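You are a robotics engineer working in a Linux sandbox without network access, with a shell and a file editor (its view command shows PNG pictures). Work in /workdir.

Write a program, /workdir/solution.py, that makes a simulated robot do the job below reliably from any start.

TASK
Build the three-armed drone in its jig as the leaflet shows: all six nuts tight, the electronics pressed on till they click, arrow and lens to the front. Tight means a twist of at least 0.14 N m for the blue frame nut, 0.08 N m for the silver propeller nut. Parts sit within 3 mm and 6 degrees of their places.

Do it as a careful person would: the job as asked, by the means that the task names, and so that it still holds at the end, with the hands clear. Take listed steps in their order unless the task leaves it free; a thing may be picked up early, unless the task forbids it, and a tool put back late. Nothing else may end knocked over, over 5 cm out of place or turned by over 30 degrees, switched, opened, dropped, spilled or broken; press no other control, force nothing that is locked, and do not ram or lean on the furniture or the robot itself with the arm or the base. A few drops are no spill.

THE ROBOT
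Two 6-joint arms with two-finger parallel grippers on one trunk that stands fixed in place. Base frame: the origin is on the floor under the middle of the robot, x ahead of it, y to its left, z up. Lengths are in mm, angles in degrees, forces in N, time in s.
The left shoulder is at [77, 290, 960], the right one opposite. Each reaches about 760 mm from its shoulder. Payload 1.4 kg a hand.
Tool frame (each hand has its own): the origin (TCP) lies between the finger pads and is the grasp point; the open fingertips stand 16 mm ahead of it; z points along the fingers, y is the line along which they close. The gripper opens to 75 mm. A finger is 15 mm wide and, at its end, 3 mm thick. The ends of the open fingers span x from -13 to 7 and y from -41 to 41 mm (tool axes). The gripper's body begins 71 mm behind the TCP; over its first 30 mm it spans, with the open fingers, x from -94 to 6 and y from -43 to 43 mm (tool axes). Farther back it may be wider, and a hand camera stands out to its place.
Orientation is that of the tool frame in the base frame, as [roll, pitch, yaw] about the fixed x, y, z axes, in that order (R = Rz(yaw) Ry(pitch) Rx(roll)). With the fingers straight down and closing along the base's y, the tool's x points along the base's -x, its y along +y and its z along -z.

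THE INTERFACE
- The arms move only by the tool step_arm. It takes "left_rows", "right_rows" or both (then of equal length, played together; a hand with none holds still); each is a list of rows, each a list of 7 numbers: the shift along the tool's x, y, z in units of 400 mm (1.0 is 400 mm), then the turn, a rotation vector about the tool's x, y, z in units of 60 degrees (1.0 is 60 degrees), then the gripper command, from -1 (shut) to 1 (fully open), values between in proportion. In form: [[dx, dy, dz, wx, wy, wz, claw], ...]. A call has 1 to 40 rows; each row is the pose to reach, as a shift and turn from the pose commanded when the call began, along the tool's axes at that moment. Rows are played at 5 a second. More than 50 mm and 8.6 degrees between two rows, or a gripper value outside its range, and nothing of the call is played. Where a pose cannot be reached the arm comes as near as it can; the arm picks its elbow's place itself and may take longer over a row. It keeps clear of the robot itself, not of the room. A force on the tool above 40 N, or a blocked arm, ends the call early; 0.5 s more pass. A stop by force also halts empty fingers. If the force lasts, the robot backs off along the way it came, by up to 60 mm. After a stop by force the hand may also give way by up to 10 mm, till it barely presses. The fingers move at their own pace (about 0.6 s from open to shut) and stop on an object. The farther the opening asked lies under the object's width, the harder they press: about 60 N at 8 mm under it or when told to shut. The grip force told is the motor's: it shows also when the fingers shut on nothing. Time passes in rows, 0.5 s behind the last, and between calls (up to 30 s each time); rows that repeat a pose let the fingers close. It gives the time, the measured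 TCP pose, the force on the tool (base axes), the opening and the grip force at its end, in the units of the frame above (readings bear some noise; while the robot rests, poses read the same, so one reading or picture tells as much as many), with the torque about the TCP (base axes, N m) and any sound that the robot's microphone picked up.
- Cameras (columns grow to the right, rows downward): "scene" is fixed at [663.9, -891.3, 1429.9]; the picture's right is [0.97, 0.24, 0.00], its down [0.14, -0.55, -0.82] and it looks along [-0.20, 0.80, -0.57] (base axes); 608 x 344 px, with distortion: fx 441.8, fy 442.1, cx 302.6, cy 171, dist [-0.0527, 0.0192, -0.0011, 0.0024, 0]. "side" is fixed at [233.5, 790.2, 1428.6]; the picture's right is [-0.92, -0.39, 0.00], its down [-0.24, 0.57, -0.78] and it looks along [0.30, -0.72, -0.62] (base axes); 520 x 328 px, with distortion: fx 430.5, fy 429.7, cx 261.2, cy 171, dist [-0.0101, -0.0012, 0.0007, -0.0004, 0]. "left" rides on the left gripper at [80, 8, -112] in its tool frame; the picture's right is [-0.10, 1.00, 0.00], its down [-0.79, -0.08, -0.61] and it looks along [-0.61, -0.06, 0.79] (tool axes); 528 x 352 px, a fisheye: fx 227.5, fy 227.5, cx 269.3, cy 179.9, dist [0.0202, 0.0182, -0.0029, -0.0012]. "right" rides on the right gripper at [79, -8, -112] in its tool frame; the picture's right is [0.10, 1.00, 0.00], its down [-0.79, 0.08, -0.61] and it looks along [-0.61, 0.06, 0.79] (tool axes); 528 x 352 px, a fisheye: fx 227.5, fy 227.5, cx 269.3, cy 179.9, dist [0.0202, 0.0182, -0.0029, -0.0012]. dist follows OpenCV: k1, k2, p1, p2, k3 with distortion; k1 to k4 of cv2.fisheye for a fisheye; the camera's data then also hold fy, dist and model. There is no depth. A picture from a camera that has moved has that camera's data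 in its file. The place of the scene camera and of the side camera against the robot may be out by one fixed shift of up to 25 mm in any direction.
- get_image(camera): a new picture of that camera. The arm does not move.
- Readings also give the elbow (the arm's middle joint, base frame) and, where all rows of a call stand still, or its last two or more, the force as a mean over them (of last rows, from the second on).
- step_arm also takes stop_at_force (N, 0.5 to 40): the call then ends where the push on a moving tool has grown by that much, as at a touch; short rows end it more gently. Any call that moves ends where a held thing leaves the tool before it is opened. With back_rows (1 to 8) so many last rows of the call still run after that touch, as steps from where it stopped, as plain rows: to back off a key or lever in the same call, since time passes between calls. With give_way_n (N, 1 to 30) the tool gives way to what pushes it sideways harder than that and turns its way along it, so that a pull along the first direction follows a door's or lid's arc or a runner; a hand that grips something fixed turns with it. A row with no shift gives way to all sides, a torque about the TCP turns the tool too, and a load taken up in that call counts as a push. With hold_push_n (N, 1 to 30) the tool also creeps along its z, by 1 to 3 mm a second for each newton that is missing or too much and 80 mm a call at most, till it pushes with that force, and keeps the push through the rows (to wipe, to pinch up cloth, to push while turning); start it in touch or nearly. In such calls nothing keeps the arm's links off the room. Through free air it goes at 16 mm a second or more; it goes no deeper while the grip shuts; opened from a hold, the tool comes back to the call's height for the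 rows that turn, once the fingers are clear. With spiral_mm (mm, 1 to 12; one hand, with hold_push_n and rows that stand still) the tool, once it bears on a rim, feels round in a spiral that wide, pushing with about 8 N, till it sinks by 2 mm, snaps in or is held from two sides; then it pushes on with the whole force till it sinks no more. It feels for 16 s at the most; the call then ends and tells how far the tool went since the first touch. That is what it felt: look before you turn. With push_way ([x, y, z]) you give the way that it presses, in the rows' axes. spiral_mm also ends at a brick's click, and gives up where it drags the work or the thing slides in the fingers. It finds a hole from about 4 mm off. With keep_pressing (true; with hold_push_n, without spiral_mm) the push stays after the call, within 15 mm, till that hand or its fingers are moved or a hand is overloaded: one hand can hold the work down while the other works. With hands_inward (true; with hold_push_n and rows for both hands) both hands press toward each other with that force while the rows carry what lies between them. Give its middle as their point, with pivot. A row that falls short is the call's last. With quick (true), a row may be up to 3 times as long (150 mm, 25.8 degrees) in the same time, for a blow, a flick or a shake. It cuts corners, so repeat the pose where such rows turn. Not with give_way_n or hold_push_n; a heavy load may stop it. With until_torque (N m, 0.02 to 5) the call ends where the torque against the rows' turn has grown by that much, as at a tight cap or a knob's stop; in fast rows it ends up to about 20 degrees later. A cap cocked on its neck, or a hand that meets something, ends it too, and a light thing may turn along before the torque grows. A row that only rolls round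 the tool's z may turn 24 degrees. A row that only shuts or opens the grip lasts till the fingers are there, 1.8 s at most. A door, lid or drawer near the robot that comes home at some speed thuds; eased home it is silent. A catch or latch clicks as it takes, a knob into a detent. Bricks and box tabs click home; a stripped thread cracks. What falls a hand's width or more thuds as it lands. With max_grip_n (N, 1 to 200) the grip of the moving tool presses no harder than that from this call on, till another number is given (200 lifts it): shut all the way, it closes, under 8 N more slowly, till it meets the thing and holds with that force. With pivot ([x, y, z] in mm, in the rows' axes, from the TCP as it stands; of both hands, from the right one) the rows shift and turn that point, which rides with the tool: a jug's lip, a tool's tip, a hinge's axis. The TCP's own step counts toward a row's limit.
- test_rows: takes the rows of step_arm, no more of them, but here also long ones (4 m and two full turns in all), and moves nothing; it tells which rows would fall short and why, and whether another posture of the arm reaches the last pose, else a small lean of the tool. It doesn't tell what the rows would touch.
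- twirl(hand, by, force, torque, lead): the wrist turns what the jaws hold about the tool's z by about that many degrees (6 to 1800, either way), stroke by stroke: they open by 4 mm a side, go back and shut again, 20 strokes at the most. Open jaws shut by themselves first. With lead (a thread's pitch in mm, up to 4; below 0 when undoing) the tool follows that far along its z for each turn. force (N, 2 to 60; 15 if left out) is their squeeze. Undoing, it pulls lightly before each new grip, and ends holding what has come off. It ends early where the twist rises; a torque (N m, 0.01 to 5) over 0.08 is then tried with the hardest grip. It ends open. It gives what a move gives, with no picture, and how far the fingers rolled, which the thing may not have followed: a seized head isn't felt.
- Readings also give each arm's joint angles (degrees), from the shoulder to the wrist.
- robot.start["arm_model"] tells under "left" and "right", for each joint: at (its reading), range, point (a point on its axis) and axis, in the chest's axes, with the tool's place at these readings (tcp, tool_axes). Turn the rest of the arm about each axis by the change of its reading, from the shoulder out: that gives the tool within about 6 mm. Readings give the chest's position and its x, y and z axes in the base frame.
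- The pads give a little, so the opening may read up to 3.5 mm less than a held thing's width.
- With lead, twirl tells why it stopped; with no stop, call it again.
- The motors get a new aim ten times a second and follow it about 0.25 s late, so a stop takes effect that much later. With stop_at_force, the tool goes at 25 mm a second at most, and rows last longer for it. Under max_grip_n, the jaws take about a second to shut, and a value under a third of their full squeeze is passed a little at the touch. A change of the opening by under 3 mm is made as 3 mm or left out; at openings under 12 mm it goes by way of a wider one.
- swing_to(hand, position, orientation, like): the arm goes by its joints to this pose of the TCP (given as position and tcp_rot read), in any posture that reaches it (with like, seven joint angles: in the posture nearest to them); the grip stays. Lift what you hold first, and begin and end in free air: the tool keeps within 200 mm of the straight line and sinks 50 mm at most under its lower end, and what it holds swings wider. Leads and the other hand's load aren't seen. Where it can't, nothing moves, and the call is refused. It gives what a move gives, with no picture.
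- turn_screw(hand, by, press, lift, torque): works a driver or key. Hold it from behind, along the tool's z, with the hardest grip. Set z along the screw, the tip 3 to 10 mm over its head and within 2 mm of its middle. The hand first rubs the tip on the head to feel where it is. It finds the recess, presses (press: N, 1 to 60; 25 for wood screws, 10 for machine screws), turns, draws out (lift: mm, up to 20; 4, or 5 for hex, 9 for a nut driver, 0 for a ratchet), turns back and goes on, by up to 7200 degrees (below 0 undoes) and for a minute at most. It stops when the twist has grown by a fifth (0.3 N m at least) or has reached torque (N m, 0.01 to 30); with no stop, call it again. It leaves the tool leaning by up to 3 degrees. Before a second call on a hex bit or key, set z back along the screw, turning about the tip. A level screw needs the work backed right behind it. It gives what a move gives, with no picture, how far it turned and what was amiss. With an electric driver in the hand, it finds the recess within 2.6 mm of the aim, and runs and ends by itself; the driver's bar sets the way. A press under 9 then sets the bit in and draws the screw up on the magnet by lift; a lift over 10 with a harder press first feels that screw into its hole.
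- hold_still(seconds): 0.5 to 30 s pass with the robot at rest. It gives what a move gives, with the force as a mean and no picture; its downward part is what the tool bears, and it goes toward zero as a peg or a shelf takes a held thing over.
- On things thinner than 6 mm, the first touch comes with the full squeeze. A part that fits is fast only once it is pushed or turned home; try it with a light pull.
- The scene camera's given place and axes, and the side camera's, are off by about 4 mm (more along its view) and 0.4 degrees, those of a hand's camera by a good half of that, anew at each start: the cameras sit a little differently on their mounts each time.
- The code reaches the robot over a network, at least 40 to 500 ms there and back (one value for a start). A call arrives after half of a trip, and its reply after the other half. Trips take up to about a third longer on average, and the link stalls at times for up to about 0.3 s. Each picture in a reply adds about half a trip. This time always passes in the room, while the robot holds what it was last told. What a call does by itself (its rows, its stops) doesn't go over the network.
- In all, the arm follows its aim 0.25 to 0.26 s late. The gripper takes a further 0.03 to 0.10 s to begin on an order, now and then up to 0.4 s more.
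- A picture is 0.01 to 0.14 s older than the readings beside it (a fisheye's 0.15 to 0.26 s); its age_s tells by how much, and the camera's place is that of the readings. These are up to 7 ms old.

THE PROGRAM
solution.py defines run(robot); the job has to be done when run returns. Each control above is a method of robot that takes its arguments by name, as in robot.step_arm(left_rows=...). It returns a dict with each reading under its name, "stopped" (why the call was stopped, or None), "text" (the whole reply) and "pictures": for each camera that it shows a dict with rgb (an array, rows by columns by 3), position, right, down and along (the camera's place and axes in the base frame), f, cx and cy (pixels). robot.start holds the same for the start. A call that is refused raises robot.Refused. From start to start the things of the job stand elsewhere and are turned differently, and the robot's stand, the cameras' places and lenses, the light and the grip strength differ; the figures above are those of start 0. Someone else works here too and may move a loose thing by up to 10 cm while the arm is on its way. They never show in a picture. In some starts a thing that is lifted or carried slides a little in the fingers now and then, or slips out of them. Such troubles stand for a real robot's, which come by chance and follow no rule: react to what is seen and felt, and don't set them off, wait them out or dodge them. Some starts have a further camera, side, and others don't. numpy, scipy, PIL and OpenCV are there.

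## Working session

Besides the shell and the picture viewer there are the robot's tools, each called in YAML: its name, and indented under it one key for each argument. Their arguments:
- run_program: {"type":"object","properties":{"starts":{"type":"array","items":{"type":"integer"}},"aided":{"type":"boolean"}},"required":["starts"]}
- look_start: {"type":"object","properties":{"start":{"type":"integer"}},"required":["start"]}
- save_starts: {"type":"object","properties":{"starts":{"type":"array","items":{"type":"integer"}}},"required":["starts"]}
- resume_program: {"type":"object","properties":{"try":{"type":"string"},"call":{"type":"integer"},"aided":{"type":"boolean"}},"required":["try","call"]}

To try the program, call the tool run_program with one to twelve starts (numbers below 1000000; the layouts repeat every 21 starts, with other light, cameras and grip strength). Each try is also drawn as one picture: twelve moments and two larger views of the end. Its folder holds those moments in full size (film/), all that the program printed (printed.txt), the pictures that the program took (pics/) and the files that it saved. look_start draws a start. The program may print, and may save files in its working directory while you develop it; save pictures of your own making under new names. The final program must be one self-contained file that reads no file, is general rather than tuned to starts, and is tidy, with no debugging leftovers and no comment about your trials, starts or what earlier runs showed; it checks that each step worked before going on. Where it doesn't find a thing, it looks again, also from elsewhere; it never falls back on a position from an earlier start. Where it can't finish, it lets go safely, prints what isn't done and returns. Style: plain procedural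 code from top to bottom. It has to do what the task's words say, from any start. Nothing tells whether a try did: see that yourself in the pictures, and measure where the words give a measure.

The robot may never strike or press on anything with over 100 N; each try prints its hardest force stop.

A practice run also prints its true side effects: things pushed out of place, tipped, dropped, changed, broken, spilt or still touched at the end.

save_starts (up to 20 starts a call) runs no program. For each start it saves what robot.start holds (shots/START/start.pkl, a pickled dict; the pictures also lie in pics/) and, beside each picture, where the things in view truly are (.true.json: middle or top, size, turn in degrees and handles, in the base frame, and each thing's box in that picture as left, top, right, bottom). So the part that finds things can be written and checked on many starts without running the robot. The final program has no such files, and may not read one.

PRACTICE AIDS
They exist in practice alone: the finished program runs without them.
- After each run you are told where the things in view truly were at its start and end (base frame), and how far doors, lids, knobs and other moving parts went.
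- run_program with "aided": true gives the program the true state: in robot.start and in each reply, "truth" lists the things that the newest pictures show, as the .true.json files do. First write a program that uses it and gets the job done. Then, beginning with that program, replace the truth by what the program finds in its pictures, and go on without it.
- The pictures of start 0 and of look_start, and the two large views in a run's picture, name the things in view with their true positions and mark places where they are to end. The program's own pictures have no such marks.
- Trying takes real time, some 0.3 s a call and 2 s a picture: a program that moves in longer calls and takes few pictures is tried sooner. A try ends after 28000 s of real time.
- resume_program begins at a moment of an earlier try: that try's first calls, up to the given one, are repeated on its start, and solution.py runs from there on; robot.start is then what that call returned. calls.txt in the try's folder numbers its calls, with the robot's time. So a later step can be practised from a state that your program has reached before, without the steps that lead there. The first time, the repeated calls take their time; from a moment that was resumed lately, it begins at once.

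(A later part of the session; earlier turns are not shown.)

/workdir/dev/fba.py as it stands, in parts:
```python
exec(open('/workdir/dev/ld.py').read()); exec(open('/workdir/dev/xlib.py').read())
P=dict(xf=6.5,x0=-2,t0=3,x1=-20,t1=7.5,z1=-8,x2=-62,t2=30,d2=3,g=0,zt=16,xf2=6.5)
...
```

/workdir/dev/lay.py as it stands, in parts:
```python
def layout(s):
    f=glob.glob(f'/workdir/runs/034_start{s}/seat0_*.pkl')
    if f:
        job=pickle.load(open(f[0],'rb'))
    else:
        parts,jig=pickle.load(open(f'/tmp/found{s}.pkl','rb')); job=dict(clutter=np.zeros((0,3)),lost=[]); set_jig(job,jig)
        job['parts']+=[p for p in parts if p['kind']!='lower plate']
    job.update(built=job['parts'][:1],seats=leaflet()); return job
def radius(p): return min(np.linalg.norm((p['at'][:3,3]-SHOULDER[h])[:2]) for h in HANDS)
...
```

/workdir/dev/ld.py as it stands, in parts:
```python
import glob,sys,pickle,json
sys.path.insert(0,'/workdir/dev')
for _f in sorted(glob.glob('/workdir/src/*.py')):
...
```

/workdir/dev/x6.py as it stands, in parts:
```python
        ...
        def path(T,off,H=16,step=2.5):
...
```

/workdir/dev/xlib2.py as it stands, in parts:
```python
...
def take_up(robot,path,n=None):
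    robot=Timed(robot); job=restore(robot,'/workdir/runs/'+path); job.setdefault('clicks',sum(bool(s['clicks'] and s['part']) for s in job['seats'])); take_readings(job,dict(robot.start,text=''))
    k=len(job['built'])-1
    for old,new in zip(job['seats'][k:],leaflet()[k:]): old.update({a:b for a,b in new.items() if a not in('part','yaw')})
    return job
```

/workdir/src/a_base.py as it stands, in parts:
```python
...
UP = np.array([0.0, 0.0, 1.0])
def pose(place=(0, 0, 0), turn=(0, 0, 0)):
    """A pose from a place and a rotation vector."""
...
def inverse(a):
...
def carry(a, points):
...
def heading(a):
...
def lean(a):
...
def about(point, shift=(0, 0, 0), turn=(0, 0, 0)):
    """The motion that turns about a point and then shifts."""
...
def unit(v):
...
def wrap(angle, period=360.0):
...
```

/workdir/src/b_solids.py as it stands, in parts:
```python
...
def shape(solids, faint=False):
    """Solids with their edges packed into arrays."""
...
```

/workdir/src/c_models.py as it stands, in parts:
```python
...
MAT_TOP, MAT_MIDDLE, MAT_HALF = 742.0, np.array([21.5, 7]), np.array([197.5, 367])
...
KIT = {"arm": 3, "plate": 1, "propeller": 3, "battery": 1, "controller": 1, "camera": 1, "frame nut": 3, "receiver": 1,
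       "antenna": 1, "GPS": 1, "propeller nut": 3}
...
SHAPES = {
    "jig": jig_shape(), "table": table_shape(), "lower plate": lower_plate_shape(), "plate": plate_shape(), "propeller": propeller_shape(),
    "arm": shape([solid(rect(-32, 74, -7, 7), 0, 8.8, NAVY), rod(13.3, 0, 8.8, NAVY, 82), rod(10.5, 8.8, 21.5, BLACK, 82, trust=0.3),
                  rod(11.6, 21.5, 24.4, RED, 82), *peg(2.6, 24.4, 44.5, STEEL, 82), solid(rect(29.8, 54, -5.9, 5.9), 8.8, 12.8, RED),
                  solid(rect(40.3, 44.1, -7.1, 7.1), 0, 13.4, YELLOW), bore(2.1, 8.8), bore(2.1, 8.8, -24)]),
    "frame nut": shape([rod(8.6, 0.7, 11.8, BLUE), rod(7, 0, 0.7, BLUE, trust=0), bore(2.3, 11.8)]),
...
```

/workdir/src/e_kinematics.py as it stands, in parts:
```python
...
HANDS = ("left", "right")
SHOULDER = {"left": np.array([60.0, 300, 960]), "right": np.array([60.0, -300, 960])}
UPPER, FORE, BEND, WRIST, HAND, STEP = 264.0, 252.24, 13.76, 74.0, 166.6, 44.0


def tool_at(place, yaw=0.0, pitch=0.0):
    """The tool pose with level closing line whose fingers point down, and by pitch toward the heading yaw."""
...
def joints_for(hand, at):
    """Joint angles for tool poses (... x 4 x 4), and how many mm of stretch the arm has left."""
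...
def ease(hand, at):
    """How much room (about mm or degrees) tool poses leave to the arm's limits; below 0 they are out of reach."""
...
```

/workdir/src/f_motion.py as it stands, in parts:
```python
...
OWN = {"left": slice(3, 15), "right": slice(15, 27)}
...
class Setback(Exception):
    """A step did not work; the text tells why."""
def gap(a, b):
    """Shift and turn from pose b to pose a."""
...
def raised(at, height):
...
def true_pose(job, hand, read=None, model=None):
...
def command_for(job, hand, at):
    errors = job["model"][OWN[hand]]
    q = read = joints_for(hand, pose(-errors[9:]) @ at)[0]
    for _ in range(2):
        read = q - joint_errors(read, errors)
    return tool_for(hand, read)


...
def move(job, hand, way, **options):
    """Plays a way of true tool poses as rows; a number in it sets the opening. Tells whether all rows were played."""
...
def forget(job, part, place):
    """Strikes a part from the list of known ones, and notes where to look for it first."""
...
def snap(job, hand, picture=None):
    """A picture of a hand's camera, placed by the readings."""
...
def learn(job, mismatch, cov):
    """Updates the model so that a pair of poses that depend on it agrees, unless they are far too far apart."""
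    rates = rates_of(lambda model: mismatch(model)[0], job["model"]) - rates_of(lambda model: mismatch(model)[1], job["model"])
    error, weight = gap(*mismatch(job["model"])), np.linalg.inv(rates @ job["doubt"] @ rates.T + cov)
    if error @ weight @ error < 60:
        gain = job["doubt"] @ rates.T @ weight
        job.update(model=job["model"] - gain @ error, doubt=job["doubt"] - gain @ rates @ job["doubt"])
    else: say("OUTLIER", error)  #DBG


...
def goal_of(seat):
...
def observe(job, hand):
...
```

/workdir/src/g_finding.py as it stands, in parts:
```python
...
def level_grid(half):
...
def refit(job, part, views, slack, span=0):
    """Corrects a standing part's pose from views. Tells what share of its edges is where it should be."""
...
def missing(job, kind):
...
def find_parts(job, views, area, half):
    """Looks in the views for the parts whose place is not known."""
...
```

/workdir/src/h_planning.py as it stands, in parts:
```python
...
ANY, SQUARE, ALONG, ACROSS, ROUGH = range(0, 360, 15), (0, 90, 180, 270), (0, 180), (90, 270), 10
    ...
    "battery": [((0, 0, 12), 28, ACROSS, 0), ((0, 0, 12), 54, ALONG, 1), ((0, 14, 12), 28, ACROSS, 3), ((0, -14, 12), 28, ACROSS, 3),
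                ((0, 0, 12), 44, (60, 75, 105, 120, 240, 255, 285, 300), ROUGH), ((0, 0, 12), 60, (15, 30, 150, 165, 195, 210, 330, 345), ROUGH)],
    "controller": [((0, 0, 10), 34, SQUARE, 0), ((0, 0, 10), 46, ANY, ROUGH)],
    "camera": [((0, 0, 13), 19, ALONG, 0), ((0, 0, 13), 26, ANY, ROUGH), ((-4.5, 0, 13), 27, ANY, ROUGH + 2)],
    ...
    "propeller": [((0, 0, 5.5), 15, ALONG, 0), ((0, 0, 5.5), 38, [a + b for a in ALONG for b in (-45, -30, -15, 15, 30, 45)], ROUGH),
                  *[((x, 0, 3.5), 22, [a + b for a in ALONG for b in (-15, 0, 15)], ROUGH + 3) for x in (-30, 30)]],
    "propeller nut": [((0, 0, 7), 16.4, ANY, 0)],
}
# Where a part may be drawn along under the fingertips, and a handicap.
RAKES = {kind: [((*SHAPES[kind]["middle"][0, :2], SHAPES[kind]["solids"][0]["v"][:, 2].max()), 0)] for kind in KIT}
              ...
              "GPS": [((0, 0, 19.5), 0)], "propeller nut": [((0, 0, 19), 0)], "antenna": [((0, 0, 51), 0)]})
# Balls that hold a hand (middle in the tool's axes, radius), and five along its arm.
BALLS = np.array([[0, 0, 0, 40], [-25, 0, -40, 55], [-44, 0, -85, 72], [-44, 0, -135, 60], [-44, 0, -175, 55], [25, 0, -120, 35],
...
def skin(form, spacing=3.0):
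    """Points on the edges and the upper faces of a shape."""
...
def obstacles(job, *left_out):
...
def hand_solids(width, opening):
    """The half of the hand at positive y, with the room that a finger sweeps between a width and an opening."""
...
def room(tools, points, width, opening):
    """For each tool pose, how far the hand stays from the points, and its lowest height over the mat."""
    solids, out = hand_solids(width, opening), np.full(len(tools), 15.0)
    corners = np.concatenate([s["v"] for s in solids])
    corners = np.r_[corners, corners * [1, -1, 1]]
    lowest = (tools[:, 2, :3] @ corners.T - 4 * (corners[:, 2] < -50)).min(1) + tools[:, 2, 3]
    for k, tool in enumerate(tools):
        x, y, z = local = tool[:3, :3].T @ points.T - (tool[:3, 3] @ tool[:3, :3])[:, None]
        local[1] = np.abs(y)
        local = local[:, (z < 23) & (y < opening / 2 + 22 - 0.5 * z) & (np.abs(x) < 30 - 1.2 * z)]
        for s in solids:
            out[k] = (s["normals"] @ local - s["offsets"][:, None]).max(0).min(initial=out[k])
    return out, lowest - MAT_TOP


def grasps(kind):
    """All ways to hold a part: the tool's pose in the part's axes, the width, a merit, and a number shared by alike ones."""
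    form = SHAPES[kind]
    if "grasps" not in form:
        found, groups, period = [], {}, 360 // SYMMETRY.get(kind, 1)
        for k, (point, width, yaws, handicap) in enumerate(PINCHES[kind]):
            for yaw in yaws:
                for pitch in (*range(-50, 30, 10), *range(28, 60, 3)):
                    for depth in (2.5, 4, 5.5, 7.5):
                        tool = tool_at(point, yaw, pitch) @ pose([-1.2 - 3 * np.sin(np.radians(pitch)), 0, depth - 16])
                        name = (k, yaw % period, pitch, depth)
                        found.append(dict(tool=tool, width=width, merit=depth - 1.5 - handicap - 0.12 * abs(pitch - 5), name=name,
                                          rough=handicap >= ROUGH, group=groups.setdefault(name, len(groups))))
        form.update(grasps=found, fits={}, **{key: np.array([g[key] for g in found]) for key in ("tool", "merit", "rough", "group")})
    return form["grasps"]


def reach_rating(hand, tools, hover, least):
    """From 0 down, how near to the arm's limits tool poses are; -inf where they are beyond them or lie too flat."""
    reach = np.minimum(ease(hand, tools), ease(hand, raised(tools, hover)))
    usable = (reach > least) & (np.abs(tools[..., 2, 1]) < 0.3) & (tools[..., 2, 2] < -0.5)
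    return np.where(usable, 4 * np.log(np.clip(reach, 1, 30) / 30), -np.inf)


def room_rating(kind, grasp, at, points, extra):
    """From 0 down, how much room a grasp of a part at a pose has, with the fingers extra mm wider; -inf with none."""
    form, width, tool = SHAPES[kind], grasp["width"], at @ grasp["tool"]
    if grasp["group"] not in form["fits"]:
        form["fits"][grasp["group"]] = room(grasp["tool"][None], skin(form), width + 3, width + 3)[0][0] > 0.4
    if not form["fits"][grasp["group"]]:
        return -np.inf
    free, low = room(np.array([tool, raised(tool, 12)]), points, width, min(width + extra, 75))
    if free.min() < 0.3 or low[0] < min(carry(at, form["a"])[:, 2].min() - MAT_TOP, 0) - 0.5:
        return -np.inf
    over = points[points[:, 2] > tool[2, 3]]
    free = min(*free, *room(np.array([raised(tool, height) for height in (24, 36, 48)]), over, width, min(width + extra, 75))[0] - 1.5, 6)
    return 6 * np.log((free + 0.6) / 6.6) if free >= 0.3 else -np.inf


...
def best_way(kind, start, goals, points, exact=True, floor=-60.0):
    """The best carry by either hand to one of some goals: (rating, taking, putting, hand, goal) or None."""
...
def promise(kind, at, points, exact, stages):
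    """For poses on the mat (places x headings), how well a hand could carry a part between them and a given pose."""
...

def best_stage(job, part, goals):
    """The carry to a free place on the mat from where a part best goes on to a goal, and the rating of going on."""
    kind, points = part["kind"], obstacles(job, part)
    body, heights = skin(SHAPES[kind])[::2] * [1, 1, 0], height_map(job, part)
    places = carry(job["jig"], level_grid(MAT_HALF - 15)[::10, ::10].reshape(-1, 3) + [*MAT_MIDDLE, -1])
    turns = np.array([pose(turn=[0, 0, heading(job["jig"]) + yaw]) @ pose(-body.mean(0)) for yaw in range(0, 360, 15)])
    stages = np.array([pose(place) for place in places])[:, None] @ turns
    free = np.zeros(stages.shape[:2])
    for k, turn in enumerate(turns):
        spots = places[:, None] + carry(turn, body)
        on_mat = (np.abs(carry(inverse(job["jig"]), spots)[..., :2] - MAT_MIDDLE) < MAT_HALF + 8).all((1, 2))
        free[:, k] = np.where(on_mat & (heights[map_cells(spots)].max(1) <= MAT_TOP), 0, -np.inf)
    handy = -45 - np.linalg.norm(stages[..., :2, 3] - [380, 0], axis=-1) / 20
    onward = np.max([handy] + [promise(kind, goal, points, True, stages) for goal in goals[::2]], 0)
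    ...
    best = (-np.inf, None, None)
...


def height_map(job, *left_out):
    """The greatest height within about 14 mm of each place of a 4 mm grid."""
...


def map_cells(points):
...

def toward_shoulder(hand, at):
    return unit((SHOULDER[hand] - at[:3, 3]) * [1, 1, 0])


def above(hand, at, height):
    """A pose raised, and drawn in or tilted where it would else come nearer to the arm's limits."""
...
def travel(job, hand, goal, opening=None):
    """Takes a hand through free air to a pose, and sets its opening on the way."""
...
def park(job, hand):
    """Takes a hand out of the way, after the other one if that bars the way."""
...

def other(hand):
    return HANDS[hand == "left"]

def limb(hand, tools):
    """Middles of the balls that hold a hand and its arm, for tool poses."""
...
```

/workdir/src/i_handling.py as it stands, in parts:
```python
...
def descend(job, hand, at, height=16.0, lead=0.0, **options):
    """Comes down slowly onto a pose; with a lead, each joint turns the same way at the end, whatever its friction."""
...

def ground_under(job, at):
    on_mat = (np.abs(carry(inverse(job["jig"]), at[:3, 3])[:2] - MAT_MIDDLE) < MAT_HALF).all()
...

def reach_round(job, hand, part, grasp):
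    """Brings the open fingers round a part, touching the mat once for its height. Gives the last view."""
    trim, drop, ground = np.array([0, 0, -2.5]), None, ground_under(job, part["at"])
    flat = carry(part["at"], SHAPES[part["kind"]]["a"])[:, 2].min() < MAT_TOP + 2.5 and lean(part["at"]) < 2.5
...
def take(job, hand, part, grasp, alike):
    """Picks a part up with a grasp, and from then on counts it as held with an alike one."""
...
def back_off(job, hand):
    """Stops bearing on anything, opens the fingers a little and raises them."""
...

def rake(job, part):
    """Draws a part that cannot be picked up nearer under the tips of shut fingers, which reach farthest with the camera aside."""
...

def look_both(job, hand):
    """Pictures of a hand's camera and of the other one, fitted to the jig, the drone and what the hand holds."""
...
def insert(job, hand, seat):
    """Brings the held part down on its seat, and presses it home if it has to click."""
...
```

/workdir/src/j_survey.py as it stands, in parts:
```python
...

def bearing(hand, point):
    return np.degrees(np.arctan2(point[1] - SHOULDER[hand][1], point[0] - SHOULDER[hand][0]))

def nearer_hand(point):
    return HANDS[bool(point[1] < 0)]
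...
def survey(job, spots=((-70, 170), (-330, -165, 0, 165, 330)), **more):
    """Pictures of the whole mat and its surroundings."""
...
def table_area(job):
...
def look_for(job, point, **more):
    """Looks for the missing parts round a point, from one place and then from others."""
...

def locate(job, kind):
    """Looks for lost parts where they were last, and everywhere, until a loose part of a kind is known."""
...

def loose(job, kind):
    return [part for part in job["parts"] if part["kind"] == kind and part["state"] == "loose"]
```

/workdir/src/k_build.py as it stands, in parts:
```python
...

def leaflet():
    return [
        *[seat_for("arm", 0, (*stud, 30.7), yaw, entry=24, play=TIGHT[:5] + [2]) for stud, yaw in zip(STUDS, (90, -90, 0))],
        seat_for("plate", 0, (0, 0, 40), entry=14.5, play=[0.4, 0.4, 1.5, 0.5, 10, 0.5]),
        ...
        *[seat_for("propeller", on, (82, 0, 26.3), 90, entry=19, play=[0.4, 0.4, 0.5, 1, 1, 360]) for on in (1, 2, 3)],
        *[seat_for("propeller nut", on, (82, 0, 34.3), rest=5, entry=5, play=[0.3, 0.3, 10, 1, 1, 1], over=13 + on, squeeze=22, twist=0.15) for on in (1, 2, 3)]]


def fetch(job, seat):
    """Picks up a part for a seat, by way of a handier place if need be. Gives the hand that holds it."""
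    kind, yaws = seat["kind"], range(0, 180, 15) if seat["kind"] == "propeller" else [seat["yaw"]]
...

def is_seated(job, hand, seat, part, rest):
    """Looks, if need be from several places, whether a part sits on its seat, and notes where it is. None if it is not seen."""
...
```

```bash
cd /workdir; for s in 10 12; do grep -v "sight\|jig?\|stops so far: [0-9]'\]" runs/036_start$s/log.txt | cut -c1-170; done
```

```text
[  0.18  -0.47   0.12  -3.79   0.5    0.92   0.63  -0.41   0.81 -16.03  -2.07   1.38]
start 0 share 0.9 gap [ 1.85  1.18 -1.62  0.17 -0.36  0.42] margins true 40.3 read 30.2 aim 29.9 lag [-2.02 -2.    2.25]
start 1 share 0.89 gap [ 1.9   1.23 -1.62  0.15 -0.33  0.42] margins true 40.2 read 30.2 aim 29.9 lag [-2.02 -2.    2.25]
m20.0 0 share 0.87 gap [ 0.03  0.75 -1.77  0.13 -0.21  0.2 ] margins true 31.4 read 20.5 aim 19.8 lag [-0.34 -1.21  2.18]
m20.0 1 share 0.87 gap [-0.19  0.64 -1.81  0.16 -0.3   0.24] margins true 31.6 read 20.5 aim 19.8 lag [-0.34 -1.21  2.18]
m14.0 0 share 0.88 gap [-0.59  1.23 -1.66  0.2  -0.13  0.2 ] margins true 25.4 read 14.2 aim 13.8 lag [-0.01 -1.49  2.88]
m14.0 1 share 0.88 gap [-0.62  1.23 -1.63  0.21 -0.12  0.21] margins true 25.4 read 14.2 aim 13.8 lag [-0.01 -1.49  2.88]
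m10.0 0 share 0.89 gap [-0.93  1.66 -1.71  0.22 -0.18  0.24] margins true 22.2 read 10.3 aim 10.0 lag [-0.49 -1.28  2.11]
m10.0 1 share 0.88 gap [-0.65  1.82 -1.94  0.15 -0.13  0.18] margins true 22.2 read 10.3 aim 10.0 lag [-0.49 -1.28  2.11]
m7.0 0 share 0.89 gap [-1.34  1.86 -2.13  0.15 -0.14  0.19] margins true 18.9 read 6.4 aim 6.8 lag [ 0.68 -1.88  3.15]
m7.0 1 share 0.9 gap [-1.33  2.1  -2.18  0.09 -0.13  0.16] margins true 19.2 read 6.4 aim 6.8 lag [ 0.68 -1.88  3.15]
m5.0 0 share 0.88 gap [-2.57  2.24 -2.36  0.25 -0.38  0.28] margins true 19.6 read 5.5 aim 4.9 lag [-0.32 -0.92  2.92]
m5.0 1 share 0.88 gap [-2.8   1.97 -2.49  0.33 -0.49  0.33] margins true 19.7 read 5.5 aim 4.9 lag [-0.32 -0.92  2.92]
m3.0 0 share 0.9 gap [-2.39  3.   -2.64  0.2  -0.25  0.27] margins true 18.1 read 3.8 aim 3.0 lag [-0.72 -0.96  2.98]
m3.0 1 share 0.89 gap [-2.54  2.98 -2.85  0.2  -0.32  0.27] margins true 18.4 read 3.8 aim 3.0 lag [-0.72 -0.96  2.98]
m2.0 0 share 0.89 gap [-3.44  3.86 -3.69  0.46  0.13  0.19] margins true 20.7 read 6.5 aim 2.0 lag [-3.08  1.52 -1.15]
m2.0 1 share 0.9 gap [-0.5   0.51 -0.21 -0.11 -0.79  0.26] margins true 19.5 read 6.5 aim 2.0 lag [-3.08  1.52 -1.15]
HEARD 50 93.6 ['left hand out of reach, approached as far as the arm can: row 1 (row 1: joint 4 at its end (1 is at the shoulder); short by 3.0 mm and 0.0 degrees)']
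m1.0 0 share 0.89 gap [-1.87  3.32 -2.46  0.18 -0.02  0.32] margins true 19.2 read 5.7 aim 5.3 lag [-0.7  0.  -0.9]
m1.0 1 share 0.89 gap [-2.05  3.16 -2.6   0.24 -0.15  0.35] margins true 19.4 read 5.7 aim 5.3 lag [-0.7  0.  -0.9]
m0.3 0 share 0.88 gap [-1.77  2.8  -2.22  0.2  -0.16  0.22] margins true 19.7 read 6.3 aim 0.3 lag [-3.11  1.22 -0.69]
m0.3 1 share 0.89 gap [-1.69  2.8  -2.46  0.18 -0.18  0.18] margins true 19.8 read 6.3 aim 0.3 lag [-3.11  1.22 -0.69]
back 0 share 0.85 gap [ 0.85  1.7  -1.77  0.16 -0.07  0.14] margins true 44.8 read 34.4 aim 29.9 lag [-3.52  1.5  -4.45]
back 1 share 0.86 gap [ 0.89  1.49 -1.71  0.22 -0.07  0.15] margins true 44.4 read 34.4 aim 29.9 lag [-3.52  1.5  -4.45]
fast12 0 share 0.89 gap [ 0.72  2.37 -1.98  0.28 -0.18  0.44] margins true 27.2 read 16.2 aim 11.9 lag [-2.7  -0.63  1.65]
fast12 1 share 0.88 gap [ 0.7   2.47 -2.    0.27 -0.18  0.44] margins true 27.3 read 16.2 aim 11.9 lag [-2.7  -0.63  1.65]
fast8 0 share 0.88 gap [-0.14  1.78 -1.72  0.19 -0.13  0.2 ] margins true 24.9 read 13.6 aim 7.8 lag [-3.38  1.34  2.37]
fast8 1 share 0.88 gap [-0.12  1.88 -1.85  0.15 -0.16  0.18] margins true 25.2 read 13.6 aim 7.8 lag [-3.38  1.34  2.37]
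fast5 0 share 0.89 gap [-1.31  1.66 -2.09  0.34 -0.22  0.34] margins true 21.5 read 9.5 aim 4.9 lag [-2.02  0.48  1.42]
fast5 1 share 0.88 gap [-1.23  1.8  -2.23  0.29 -0.22  0.29] margins true 21.7 read 9.5 aim 4.9 lag [-2.02  0.48  1.42]
fast3 0 share 0.9 gap [-0.67  3.24 -2.59  0.34 -0.04  0.36] margins true 21.1 read 8.9 aim 3.0 lag [-3.32 -0.36  1.78]
fast3 1 share 0.9 gap [-0.6   3.27 -2.58  0.35 -0.02  0.36] margins true 21.0 read 8.9 aim 3.0 lag [-3.32 -0.36  1.78]
[-0.04 -0.35  0.44  3.9  -0.69  1.42  0.5  -0.42  0.83 17.56  2.1  -1.87]
start 0 share 0.93 gap [ 0.74  0.37 -0.07 -0.35 -0.06 -0.05] margins true 30.1 read 41.4 aim 41.8 lag [ 2.07 -1.06  1.97]
start 1 share 0.92 gap [ 0.48  0.32 -0.17 -0.33 -0.18 -0.  ] margins true 30.7 read 41.4 aim 41.8 lag [ 2.07 -1.06  1.97]
m20.0 0 share 0.94 gap [ 0.5   0.5  -0.23 -0.15 -0.22  0.16] margins true 20.6 read 31.6 aim 31.8 lag [ 1.52 -1.38  2.23]
m20.0 1 share 0.93 gap [ 0.71  0.52 -0.14 -0.14 -0.1   0.13] margins true 20.1 read 31.6 aim 31.8 lag [ 1.52 -1.38  2.23]
m14.0 0 share 0.93 gap [ 0.53  0.86 -0.29 -0.4  -0.02  0.03] margins true 15.9 read 26.9 aim 25.9 lag [ 0.61 -0.24  2.55]
m14.0 1 share 0.94 gap [ 0.4   0.8  -0.29 -0.38 -0.06  0.06] margins true 16.1 read 26.9 aim 25.9 lag [ 0.61 -0.24  2.55]
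m10.0 0 share 0.94 gap [ 0.12  1.04 -0.18 -0.26 -0.08  0.09] margins true 11.5 read 22.2 aim 21.9 lag [ 1.57 -1.31  1.59]
m10.0 1 share 0.94 gap [ 0.39  1.27 -0.14 -0.35  0.07  0.06] margins true 11.1 read 22.2 aim 21.9 lag [ 1.57 -1.31  1.59]
m7.0 0 share 0.94 gap [ 0.22  0.81 -0.36 -0.26  0.09  0.01] margins true 7.8 read 19.2 aim 19.0 lag [ 1.58 -0.86  2.74]
m7.0 1 share 0.93 gap [ 0.28  0.82 -0.35 -0.25  0.1  -0.  ] margins true 7.7 read 19.2 aim 19.0 lag [ 1.58 -0.86  2.74]
m5.0 0 share 0.94 gap [-0.52  0.68 -0.52 -0.27 -0.02 -0.02] margins true 6.6 read 17.1 aim 16.9 lag [ 1.5  -0.32  2.51]
m5.0 1 share 0.93 gap [-0.5   0.76 -0.48 -0.32 -0.02 -0.02] margins true 6.7 read 17.1 aim 16.9 lag [ 1.5  -0.32  2.51]
m3.0 0 share 0.94 gap [-0.22  1.34 -0.37 -0.24  0.04  0.08] margins true 4.7 read 15.4 aim 15.0 lag [ 0.94 -0.72  2.68]
m3.0 1 share 0.94 gap [-0.21  1.3  -0.35 -0.21  0.03  0.06] margins true 4.6 read 15.4 aim 15.0 lag [ 0.94 -0.72  2.68]
m2.0 0 share 0.94 gap [-0.71  1.24 -0.44 -0.08 -0.05  0.14] margins true 4.3 read 14.7 aim 14.0 lag [ 0.51 -0.47  2.17]
m2.0 1 share 0.94 gap [-0.57  1.33 -0.28 -0.09  0.02  0.11] margins true 4.0 read 14.7 aim 14.0 lag [ 0.51 -0.47  2.17]
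m1.0 0 share 0.95 gap [-0.83  1.49 -0.57 -0.26 -0.11 -0.01] margins true 3.9 read 13.5 aim 13.1 lag [ 1.07 -0.72  2.15]
m1.0 1 share 0.95 gap [-0.8   1.6  -0.68 -0.32 -0.11 -0.03] margins true 4.2 read 13.5 aim 13.1 lag [ 1.07 -0.72  2.15]
m0.3 0 share 0.94 gap [-0.63  1.64 -0.6  -0.26 -0.06  0.09] margins true 3.2 read 13.0 aim 12.4 lag [ 0.75 -0.71  2.34]
m0.3 1 share 0.94 gap [-0.62  1.73 -0.55 -0.29 -0.03  0.08] margins true 3.2 read 13.0 aim 12.4 lag [ 0.75 -0.71  2.34]
back 0 share 0.91 gap [ 0.2   0.5  -0.71 -0.1   0.14  0.03] margins true 29.8 read 41.7 aim 41.8 lag [-0.93  1.14 -3.73]
back 1 share 0.91 gap [ 0.19  0.4  -0.64 -0.05  0.15  0.05] margins true 29.6 read 41.7 aim 41.8 lag [-0.93  1.14 -3.73]
fast12 0 share 0.94 gap [-0.04  1.24  0.21 -0.21 -0.24  0.16] margins true 15.2 read 25.3 aim 23.8 lag [-1.26 -2.5   1.41]
fast12 1 share 0.94 gap [ 0.23  1.3   0.3  -0.22 -0.09  0.13] margins true 14.6 read 25.3 aim 23.8 lag [-1.26 -2.5   1.41]
fast8 0 share 0.94 gap [-0.38  0.96 -0.33 -0.34  0.11  0.03] margins true 9.1 read 19.8 aim 20.0 lag [ 2.41 -1.41  0.76]
fast8 1 share 0.94 gap [-0.4   0.91 -0.39 -0.32  0.09  0.04] margins true 9.1 read 19.8 aim 20.0 lag [ 2.41 -1.41  0.76]
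fast5 0 share 0.94 gap [-0.38  0.74 -0.43 -0.26 -0.02  0.03] margins true 6.0 read 16.6 aim 16.9 lag [ 3.   -2.12  3.51]
fast5 1 share 0.94 gap [-0.36  0.62 -0.36 -0.17 -0.02  0.05] margins true 5.7 read 16.6 aim 16.9 lag [ 3.   -2.12  3.51]
fast3 0 share 0.95 gap [-0.99  1.05 -0.83 -0.26 -0.04  0.01] margins true 3.5 read 13.3 aim 15.0 lag [ 1.84 -2.32  4.48]
fast3 1 share 0.93 gap [-1.22  1.02 -0.85 -0.21 -0.22 -0.01] margins true 4.1 read 13.3 aim 15.0 lag [ 1.84 -2.32  4.48]
```

```bash
cd /workdir; cp -r src bak/src_036; cat dev/sub.py dev/lint.py dev/sm.py; grep -n "ease(" src/*.py | cut -c1-140
```

```text
def sub(p,old,new,cnt=1):
    p='/workdir/src/'+p; s=open(p).read(); assert old in s,(p,old); open(p,'w').write(s.replace(old,new) if cnt==0 else s.replace(old,new,cnt))
def cut(p,a,b,new):
    p='/workdir/src/'+p; s=open(p).read(); i=s.index(a); j=s.index(b,i) if b else len(s); open(p,'w').write(s[:i]+new+s[j:])
import ast,builtins,sys,symtable
src=open(sys.argv[1] if len(sys.argv)>1 else '/workdir/solution.py').read(); top=symtable.symtable(src,'s','exec')
g={s.get_name() for s in top.get_symbols() if s.is_assigned() or s.is_imported() or s.is_namespace()}; used=set()
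def walk(t):
    for s in t.get_symbols():
        if s.is_referenced() and (s.is_global() or t is top):
            used.add(s.get_name())
            if s.get_name() not in g and not hasattr(builtins,s.get_name()): print('undefined',s.get_name(),'in',t.get_name())
    for c in t.get_children(): walk(c)
walk(top); print('unused:',sorted(g-used))
# short summary of runs: sm.py 029 [starts]
import sys,glob,re
for d in sorted(glob.glob(f'/workdir/runs/{sys.argv[1]}_start*'),key=lambda d:int(d.split('start')[1])):
    if len(sys.argv)>2 and d.split('start')[1] not in sys.argv[2:]: continue
    out=[]; n=0
    try: L=open(d+'/log.txt').read().split('\n')
    except Exception: continue
    for l in L:
        w=l.split()
        if l.startswith('DUMP seat'): out.append('\n %s@%s t%d:'%(w[1][4:],w[2],float(w[4])))
        elif l.startswith('PLAN'): m=re.match(r'PLAN (.*) (left|right) (\S+) (True|False)',l); out.append(' %s %s%s%s'%(m[1].replace('propeller','prop'),m[2][0].upper(),round(float(m[3])),'' if m[4]=='True' else '(stage)'))
        elif l.startswith('  misfit'): out.append('.')
        elif l.startswith('  press'): out.append('p')
        elif l.startswith('    slid'): out.append('~')
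        elif l.startswith('stroke'): out.append(' stroke %s%s'%(w[1][0].upper(),w[2]))
        elif l.startswith('TIGHT'): out.append(' '+' '.join(w[1:]))
        elif l.startswith('RAKE'): out.append(' rake')
        elif l.startswith('CHECK'): m=re.search(r'([\d.]+) \[',l); out.append(' ck%s'%m[1])
        elif l.startswith('SETBACK'): out.append(' [!'+l[8:].replace('the ','')+']')
        elif l.startswith('OUTLIER'): out.append('o')
        elif l.startswith('HEARD'):
            for k in ('click','thud','crack','left the tool'):
                if k in l: out.append(' <%s %s>'%(k,w[1]))
        elif l.startswith('TIME'): out.append('\n '+' '.join(w[:6]))
    print('==',d.split('/')[-1],''.join(out))
src/e_kinematics.py:43:def ease(hand, at):
src/h_planning.py:101:    reach = np.minimum(ease(hand, tools), ease(hand, raised(tools, hover)))
src/h_planning.py:222:    lack = np.maximum(min(ease(hand, at), 8) - 0.1 - ease(hand, ways), 0)
src/h_planning.py:236:            stops = [ends[0], *[at for at in drawn if ease(hand, at) > 5], ends[1]]
src/h_planning.py:309:    tools = tools[(ease(watcher, tools) > 12) & (tools[:, 2, 3] > MAT_TOP + 30)]
src/i_handling.py:145:            if free > 15 and rating > best[0] and ease(hand, tools).min() > 3 and np.min(room(tools, points, 0, 0)) > 
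src/i_handling.py:339:            usable = np.minimum(ease(hand, tools), ease(hand, raised(tools, 12)) + 4) > 10
src/j_survey.py:33:        if at[2, 3] > MAT_TOP + 115 and ease(hand, at) > 10:
```

```bash
cd /workdir; cat > /tmp/e.py <<'E'
import sys; sys.path.insert(0,'/workdir/dev'); from sub import *
cut('e_kinematics.py','def ease(hand, at):',None,'''def ease(hand, at):
    """How much room (about mm or degrees) tool poses leave to the arm's limits, truly and as read; below 0 there is none."""
    q, stretch = joints_for(hand, np.array([at, pose(-LEARNT[hand][9:]) @ at]))
    q[1] -= LEARNT[hand][:6]
    return np.min([stretch, 88 - abs(q[..., 3]), 85 - abs(q[..., 4] - 90), 118 - abs(q[..., 5]), 165 - q[..., 2],
                   100 - abs(q[..., 0]), q[..., 1] + 40], (0, 1))


def toward_shoulder(hand, at):
    return unit((SHOULDER[hand] - at[:3, 3]) * [1, 1, 0])


def bearing(hand, point):
    return np.degrees(np.arctan2(point[1] - SHOULDER[hand][1], point[0] - SHOULDER[hand][0]))


def other(hand):
    return HANDS[hand == "left"]

''')
sub('e_kinematics.py','''166.6, 44.0
''','''166.6, 44.0
LEARNT = {hand: np.zeros(12) for hand in HANDS}  # the arms' errors, as far as they are known
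''')
cut('h_planning.py','def toward_shoulder','def above','')
cut('h_planning.py','def other(hand)','def limb','')
cut('j_survey.py','def bearing','def nearer_hand','')
sub('f_motion.py','''    errors = job["model"][OWN[hand]]
    q = read = joints_for(hand, pose(-errors[9:]) @ at)[0]
''','''    """The command for a true pose; never quite at full stretch, where the arm strays from its readings."""
    errors = job["model"][OWN[hand]]
    at = pose(-errors[9:]) @ at
    q = read = joints_for(hand, pose(max(2.5 - joints_for(hand, at)[1], 0) * toward_shoulder(hand, at)) @ at)[0]
''')
sub('f_motion.py','''doubt=job["doubt"] - gain @ rates @ job["doubt"])
''','''doubt=job["doubt"] - gain @ rates @ job["doubt"])
        LEARNT.update({hand: job["model"][OWN[hand]] for hand in HANDS})
''')
# pinches
sub('h_planning.py','''((0, 0, 12), 60, (15, 30, 150, 165, 195, 210, 330, 345), ROUGH)],
    "controller": [((0, 0, 10), 34, SQUARE, 0), ((0, 0, 10), 46, ANY, ROUGH)],''','''((0, 0, 12), 60, (15, 30, 150, 165, 195, 210, 330, 345), ROUGH),
                *[((0, y, 12), 36, [a + b for a in ACROSS for b in (-30, -15, 0, 15, 30)], ROUGH + 1) for y in (-19, 19)]],
    "controller": [((0, 0, 10), 34, SQUARE, 0), ((0, 0, 10), 46, ANY, ROUGH),
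                   *[((x, y, 10), 40, (a - 15, a, a + 15), ROUGH + 1) for x, y, a in ((-10, 0, 0), (0, -10, 90), (10, 0, 180), (0, 10, 270))]],''')
sub('h_planning.py','''*[((x, 0, 3.5), 22, [a + b for a in ALONG for b in (-15, 0, 15)], ROUGH + 3) for x in (-30, 30)]],''',
 '''*[((x, 0, 3.5), 42 - 0.6 * abs(x), [a + b for a in ALONG for b in (-15, 0, 15)], ROUGH + abs(x) / 10) for x in (-30, 30, -43, 43)]],''')
cut('h_planning.py','# Where a part may be drawn along','# Balls that hold','')
sub('h_planning.py','''for pitch in (*range(-50, 30, 10), *range(28, 60, 3)):''','''for pitch in (*range(-50, 30, 10), *range(28, 47, 3), *range(48, 59, 2)):''')
sub('h_planning.py','''    """For each tool pose, how far the hand stays from the points, and its lowest height over the mat."""
    solids, out = hand_solids(width, opening), np.full(len(tools), 15.0)
    corners = np.concatenate([s["v"] for s in solids])
    corners = np.r_[corners, corners * [1, -1, 1]]
    lowest = (tools[:, 2, :3] @ corners.T - 4 * (corners[:, 2] < -50)).min(1) + tools[:, 2, 3]
''','''    """For each tool pose, how far the hand stays from the points and its body from the mat, and how high its tips are."""
    solids = hand_solids(width, opening)
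    corners = np.concatenate([s["v"] for s in solids])
    corners = np.r_[corners, corners * [1, -1, 1]]
    heights = tools[:, 2, :3] @ corners.T + tools[:, 2, 3:] - MAT_TOP
    out = np.minimum(heights[:, corners[:, 2] < -50].min(1) / 2 - 1, 15)
''')
sub('h_planning.py','return out, lowest - MAT_TOP','return out, heights.min(1)')
cut('h_planning.py','def best_stage','def height_map','''def goals_of(seat):
    """The poses in which a part may be brought to rest on a seat."""
    return [raised(goal_of(dict(seat, yaw=yaw)), seat["rest"]) for yaw in (range(0, 180, 15) if seat["kind"] == "propeller" else [seat["yaw"]])]


def by_then(job, seat=None):
    """The job as it will stand when a seat's turn has come, or at the end."""
    before = list(itertools.takewhile(lambda s: s is not seat, job["seats"][len(job["built"]) - 1:]))
    gone = {s["kind"] for s in before} - {seat and seat["kind"]}
    return dict(job, parts=[p for p in job["parts"] if p["state"] != "loose" or p["kind"] not in gone], clutter=np.concatenate(
        [job["clutter"]] + [carry(goal, skin(SHAPES[s["kind"]])) for s in before for goal in goals_of(s)[::2]]))


def access(job, part, *left_out):
    """How well a part can be picked up as it lies; -inf if not at all."""
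    return (best_way(part["kind"], part["at"], [part["at"]], obstacles(job, part, *left_out), False) or [-np.inf])[0]


def best_stage(job, part, seat):
    """The carry to a free place on the mat from where a part best goes on to a seat, and the rating of going on."""
    kind, goals, now, then = part["kind"], goals_of(seat)[::2], obstacles(job, part), obstacles(by_then(job, seat), part)
    body, heights = skin(SHAPES[kind])[::2] * [1, 1, 0], np.maximum(height_map(job, part), height_map(by_then(job), part))
    places = carry(job["jig"], level_grid(MAT_HALF - 15)[::10, ::10].reshape(-1, 3) + [*MAT_MIDDLE, -1])
    turns = np.array([pose(turn=[0, 0, heading(job["jig"]) + yaw]) @ pose(-body.mean(0)) for yaw in range(0, 360, 15)])
    stages = np.array([pose(place) for place in places])[:, None] @ turns
    free = np.zeros(stages.shape[:2])
    for k, turn in enumerate(turns):
        spots = places[:, None] + carry(turn, body)
        on_mat = (np.abs(carry(inverse(job["jig"]), spots)[..., :2] - MAT_MIDDLE) < MAT_HALF - 2 + 10 * (kind == "plate")).all((1, 2))
        free[:, k] = np.where(on_mat & (heights[map_cells(spots)].max(1) <= MAT_TOP), 0, -np.inf)
    far = np.min([np.linalg.norm(stages[..., :2, 3] - SHOULDER[hand][:2], axis=-1) for hand in HANDS], 0)
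    handy = -45 - np.linalg.norm(stages[..., :2, 3] - [380, 0], axis=-1) / 20
    onward = np.max([handy] + [promise(kind, goal, then, True, stages) for goal in goals], 0)
    hopes = free + promise(kind, part["at"], now, False, stages) + onward - np.maximum(far - 450, 0) / 25
    hopes -= np.linalg.norm(stages[..., :2, 3] - goals[0][:2, 3], axis=-1) / 150
    best = (-np.inf, None, None)
    for _ in range(10):
        cell = np.unravel_index(hopes.argmax(), hopes.shape)
        first = best_way(kind, part["at"], [stages[cell]], now, False) if hopes[cell] > -np.inf else None
        if first:
            second = (best_way(kind, stages[cell], goals, then) or [handy[cell]])[0]
            worth = first[0] / 2 + second - max(far[cell] - 450, 0) / 25
            best = (worth, first, second) if worth > best[0] else best
        hopes[np.linalg.norm(places - places[cell[0]], axis=1) < 45] -= 3
    return best[1:]


def combings(hand, part):
    """Ways for a fingertip that turn a propeller end-on to a hand or draw another part nearer, with the part's pose after them."""
    middle, inward = part["at"][:3, 3], toward_shoulder(hand, part["at"])
    if part["kind"] != "propeller":
        behind = np.max((middle - carry(part["at"], skin(SHAPES[part["kind"]]))) @ inward) + 10
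        return [(middle + np.arange(-behind, 40, 4)[:, None] * inward, pose(35 * inward) @ part["at"], 0)]
    skew = wrap(heading(part["at"]) - bearing(hand, middle), 180)
    return [(np.array([middle + carry(pose(turn=angle * UP), side * far * inward) for angle in np.linspace(
        skew + np.sign(skew) * (lead + 6), np.sign(skew) * lead, 12)]), about(middle, turn=-skew * UP) @ part["at"], far / 10 - side)
        for side in (1, -1) for far, lead in ((32, 24), (44, 14)) if abs(skew) > 15]


def best_comb(job, part):
    """The hand and the tool poses that comb a part best with shut fingers, which reach farthest with the camera aside."""
    points, heights, best = obstacles(job, part), height_map(job, part), (-np.inf, None, None)
    for hand in HANDS:
        for spots, after, handicap in combings(hand, part):
            handicap += 10 * (heights[map_cells(carry(after, skin(SHAPES[part["kind"]])))].max() > MAT_TOP + 1)
            for roll, pitch in itertools.product((90, -90), range(21, 60, 3)):
                tip = tool_at(2.5 * UP, bearing(hand, spots[0]), pitch) @ pose(turn=roll * UP) @ pose([-1, 0, -15])
                tools = np.array([pose([*spot[:2], ground_under(job, spot)]) @ tip for spot in spots])
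                rating = reach_rating_of(ease(hand, tools).min(), 3) - handicap - pitch / 10
                if rating > best[0] and room(tools[::3], points, 0, 0)[0].min() > 1:
                    best = (rating, hand, tools)
    return best[1:]


''')
sub('h_planning.py','reach_rating_of(ease(hand, tools).min(), 3)','spare_rating(ease(hand, tools).min(), 3)')
cut('h_planning.py','def reach_rating','def room_rating','''def spare_rating(spare, least):
    return np.where(spare > least, 4 * np.log(np.clip(spare, 1, 30) / 30), -np.inf)


def reach_rating(hand, tools, hover, least):
    """From 0 down, how near to the arm's limits tool poses are; -inf where they are beyond them or lie too flat."""
    usable = (np.abs(tools[..., 2, 1]) < 0.3) & (tools[..., 2, 2] < -0.5)
    return spare_rating(usable * np.minimum(ease(hand, tools), ease(hand, raised(tools, hover))), least)


''')
cut('i_handling.py','def ground_under','def reach_round','')
sub('h_planning.py','def combings','''def ground_under(job, place):
    return MAT_TOP if (np.abs(carry(inverse(job["jig"]), place)[:2] - MAT_MIDDLE) < MAT_HALF).all() else MAT_TOP - 2


def combings''')
sub('i_handling.py','ground_under(job, part["at"])','ground_under(job, part["at"][:3, 3])')
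cut('i_handling.py','def rake','def look_both','''def comb(job, hand, part, tools):
    """Draws the tips of shut fingers over the ground along a way that moves a part."""
    say("COMB", part["kind"], hand, carry(inverse(part["at"]), carry(tools[0], [1, 0, 15])), lean(tools[0] @ pose(turn=[0, 180, 0])))  #DBG
    park(job, other(hand))
    travel(job, hand, above(hand, tools[0], 45), 0)
    descend(job, hand, above(hand, tools[0], 22), 14)
    view, before = observe(job, hand), part["at"]
    if refit(job, part, [view], [6, 6, 1.5, 2, 2, 5], 14) > 0.3 and np.linalg.norm(gap(part["at"], before)[:2]) < 12:
        tools = pose((gap(part["at"], before) + gap(true_pose(job, hand), view["tool"]))[:3] * [1, 1, 0]) @ tools
        descend(job, hand, raised(tools[0], -5), 26)
        say("  comb down", gap(true_pose(job, hand), tools[0]), gap(part["at"], before))  #DBG
        snap(job, hand)  #DBG
        move(job, hand, list(raised(tools, -3)))
        say("  combed", gap(true_pose(job, hand), tools[-1]), job[hand]["force"])  #DBG
        snap(job, hand)  #DBG
    back_off(job, hand)
    forget(job, part, part["at"][:3, 3])


''')
cut('k_build.py','def fetch','def is_seated','''def last_seat(job, kind):
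    return [seat for seat in job["seats"] if seat["kind"] == kind][-1]


def pick(job, part, way):
    """Picks a part up as a carry says."""
    say("PLAN", part["kind"], way[3], way[0], way[4][2, 3] > 760, way[1]["name"], way[4][:2, 3])  #DBG
    job["target"] = part
    take(job, way[3], part, *way[1:3])


def restage(job, part, way):
    pick(job, part, way)
    put_down(job, *way[3:])


def free_up(job, part):
    """If a part is hard to pick up, moves a neighbour that bars the way, or combs the part. Tells whether it did."""
    rating = access(job, part)
    if rating > -22:
        return False
    near = [p for p in job["parts"] if p["state"] == "loose" and 0 < np.linalg.norm(gap(p["at"], part["at"])[:3]) < 230]
    for better, neighbour in sorted(((access(job, part, p), p) for p in near), key=lambda entry: -entry[0]):
        way = best_stage(job, neighbour, last_seat(job, neighbour["kind"]))[0] if better > rating + 8 else None
        if way:
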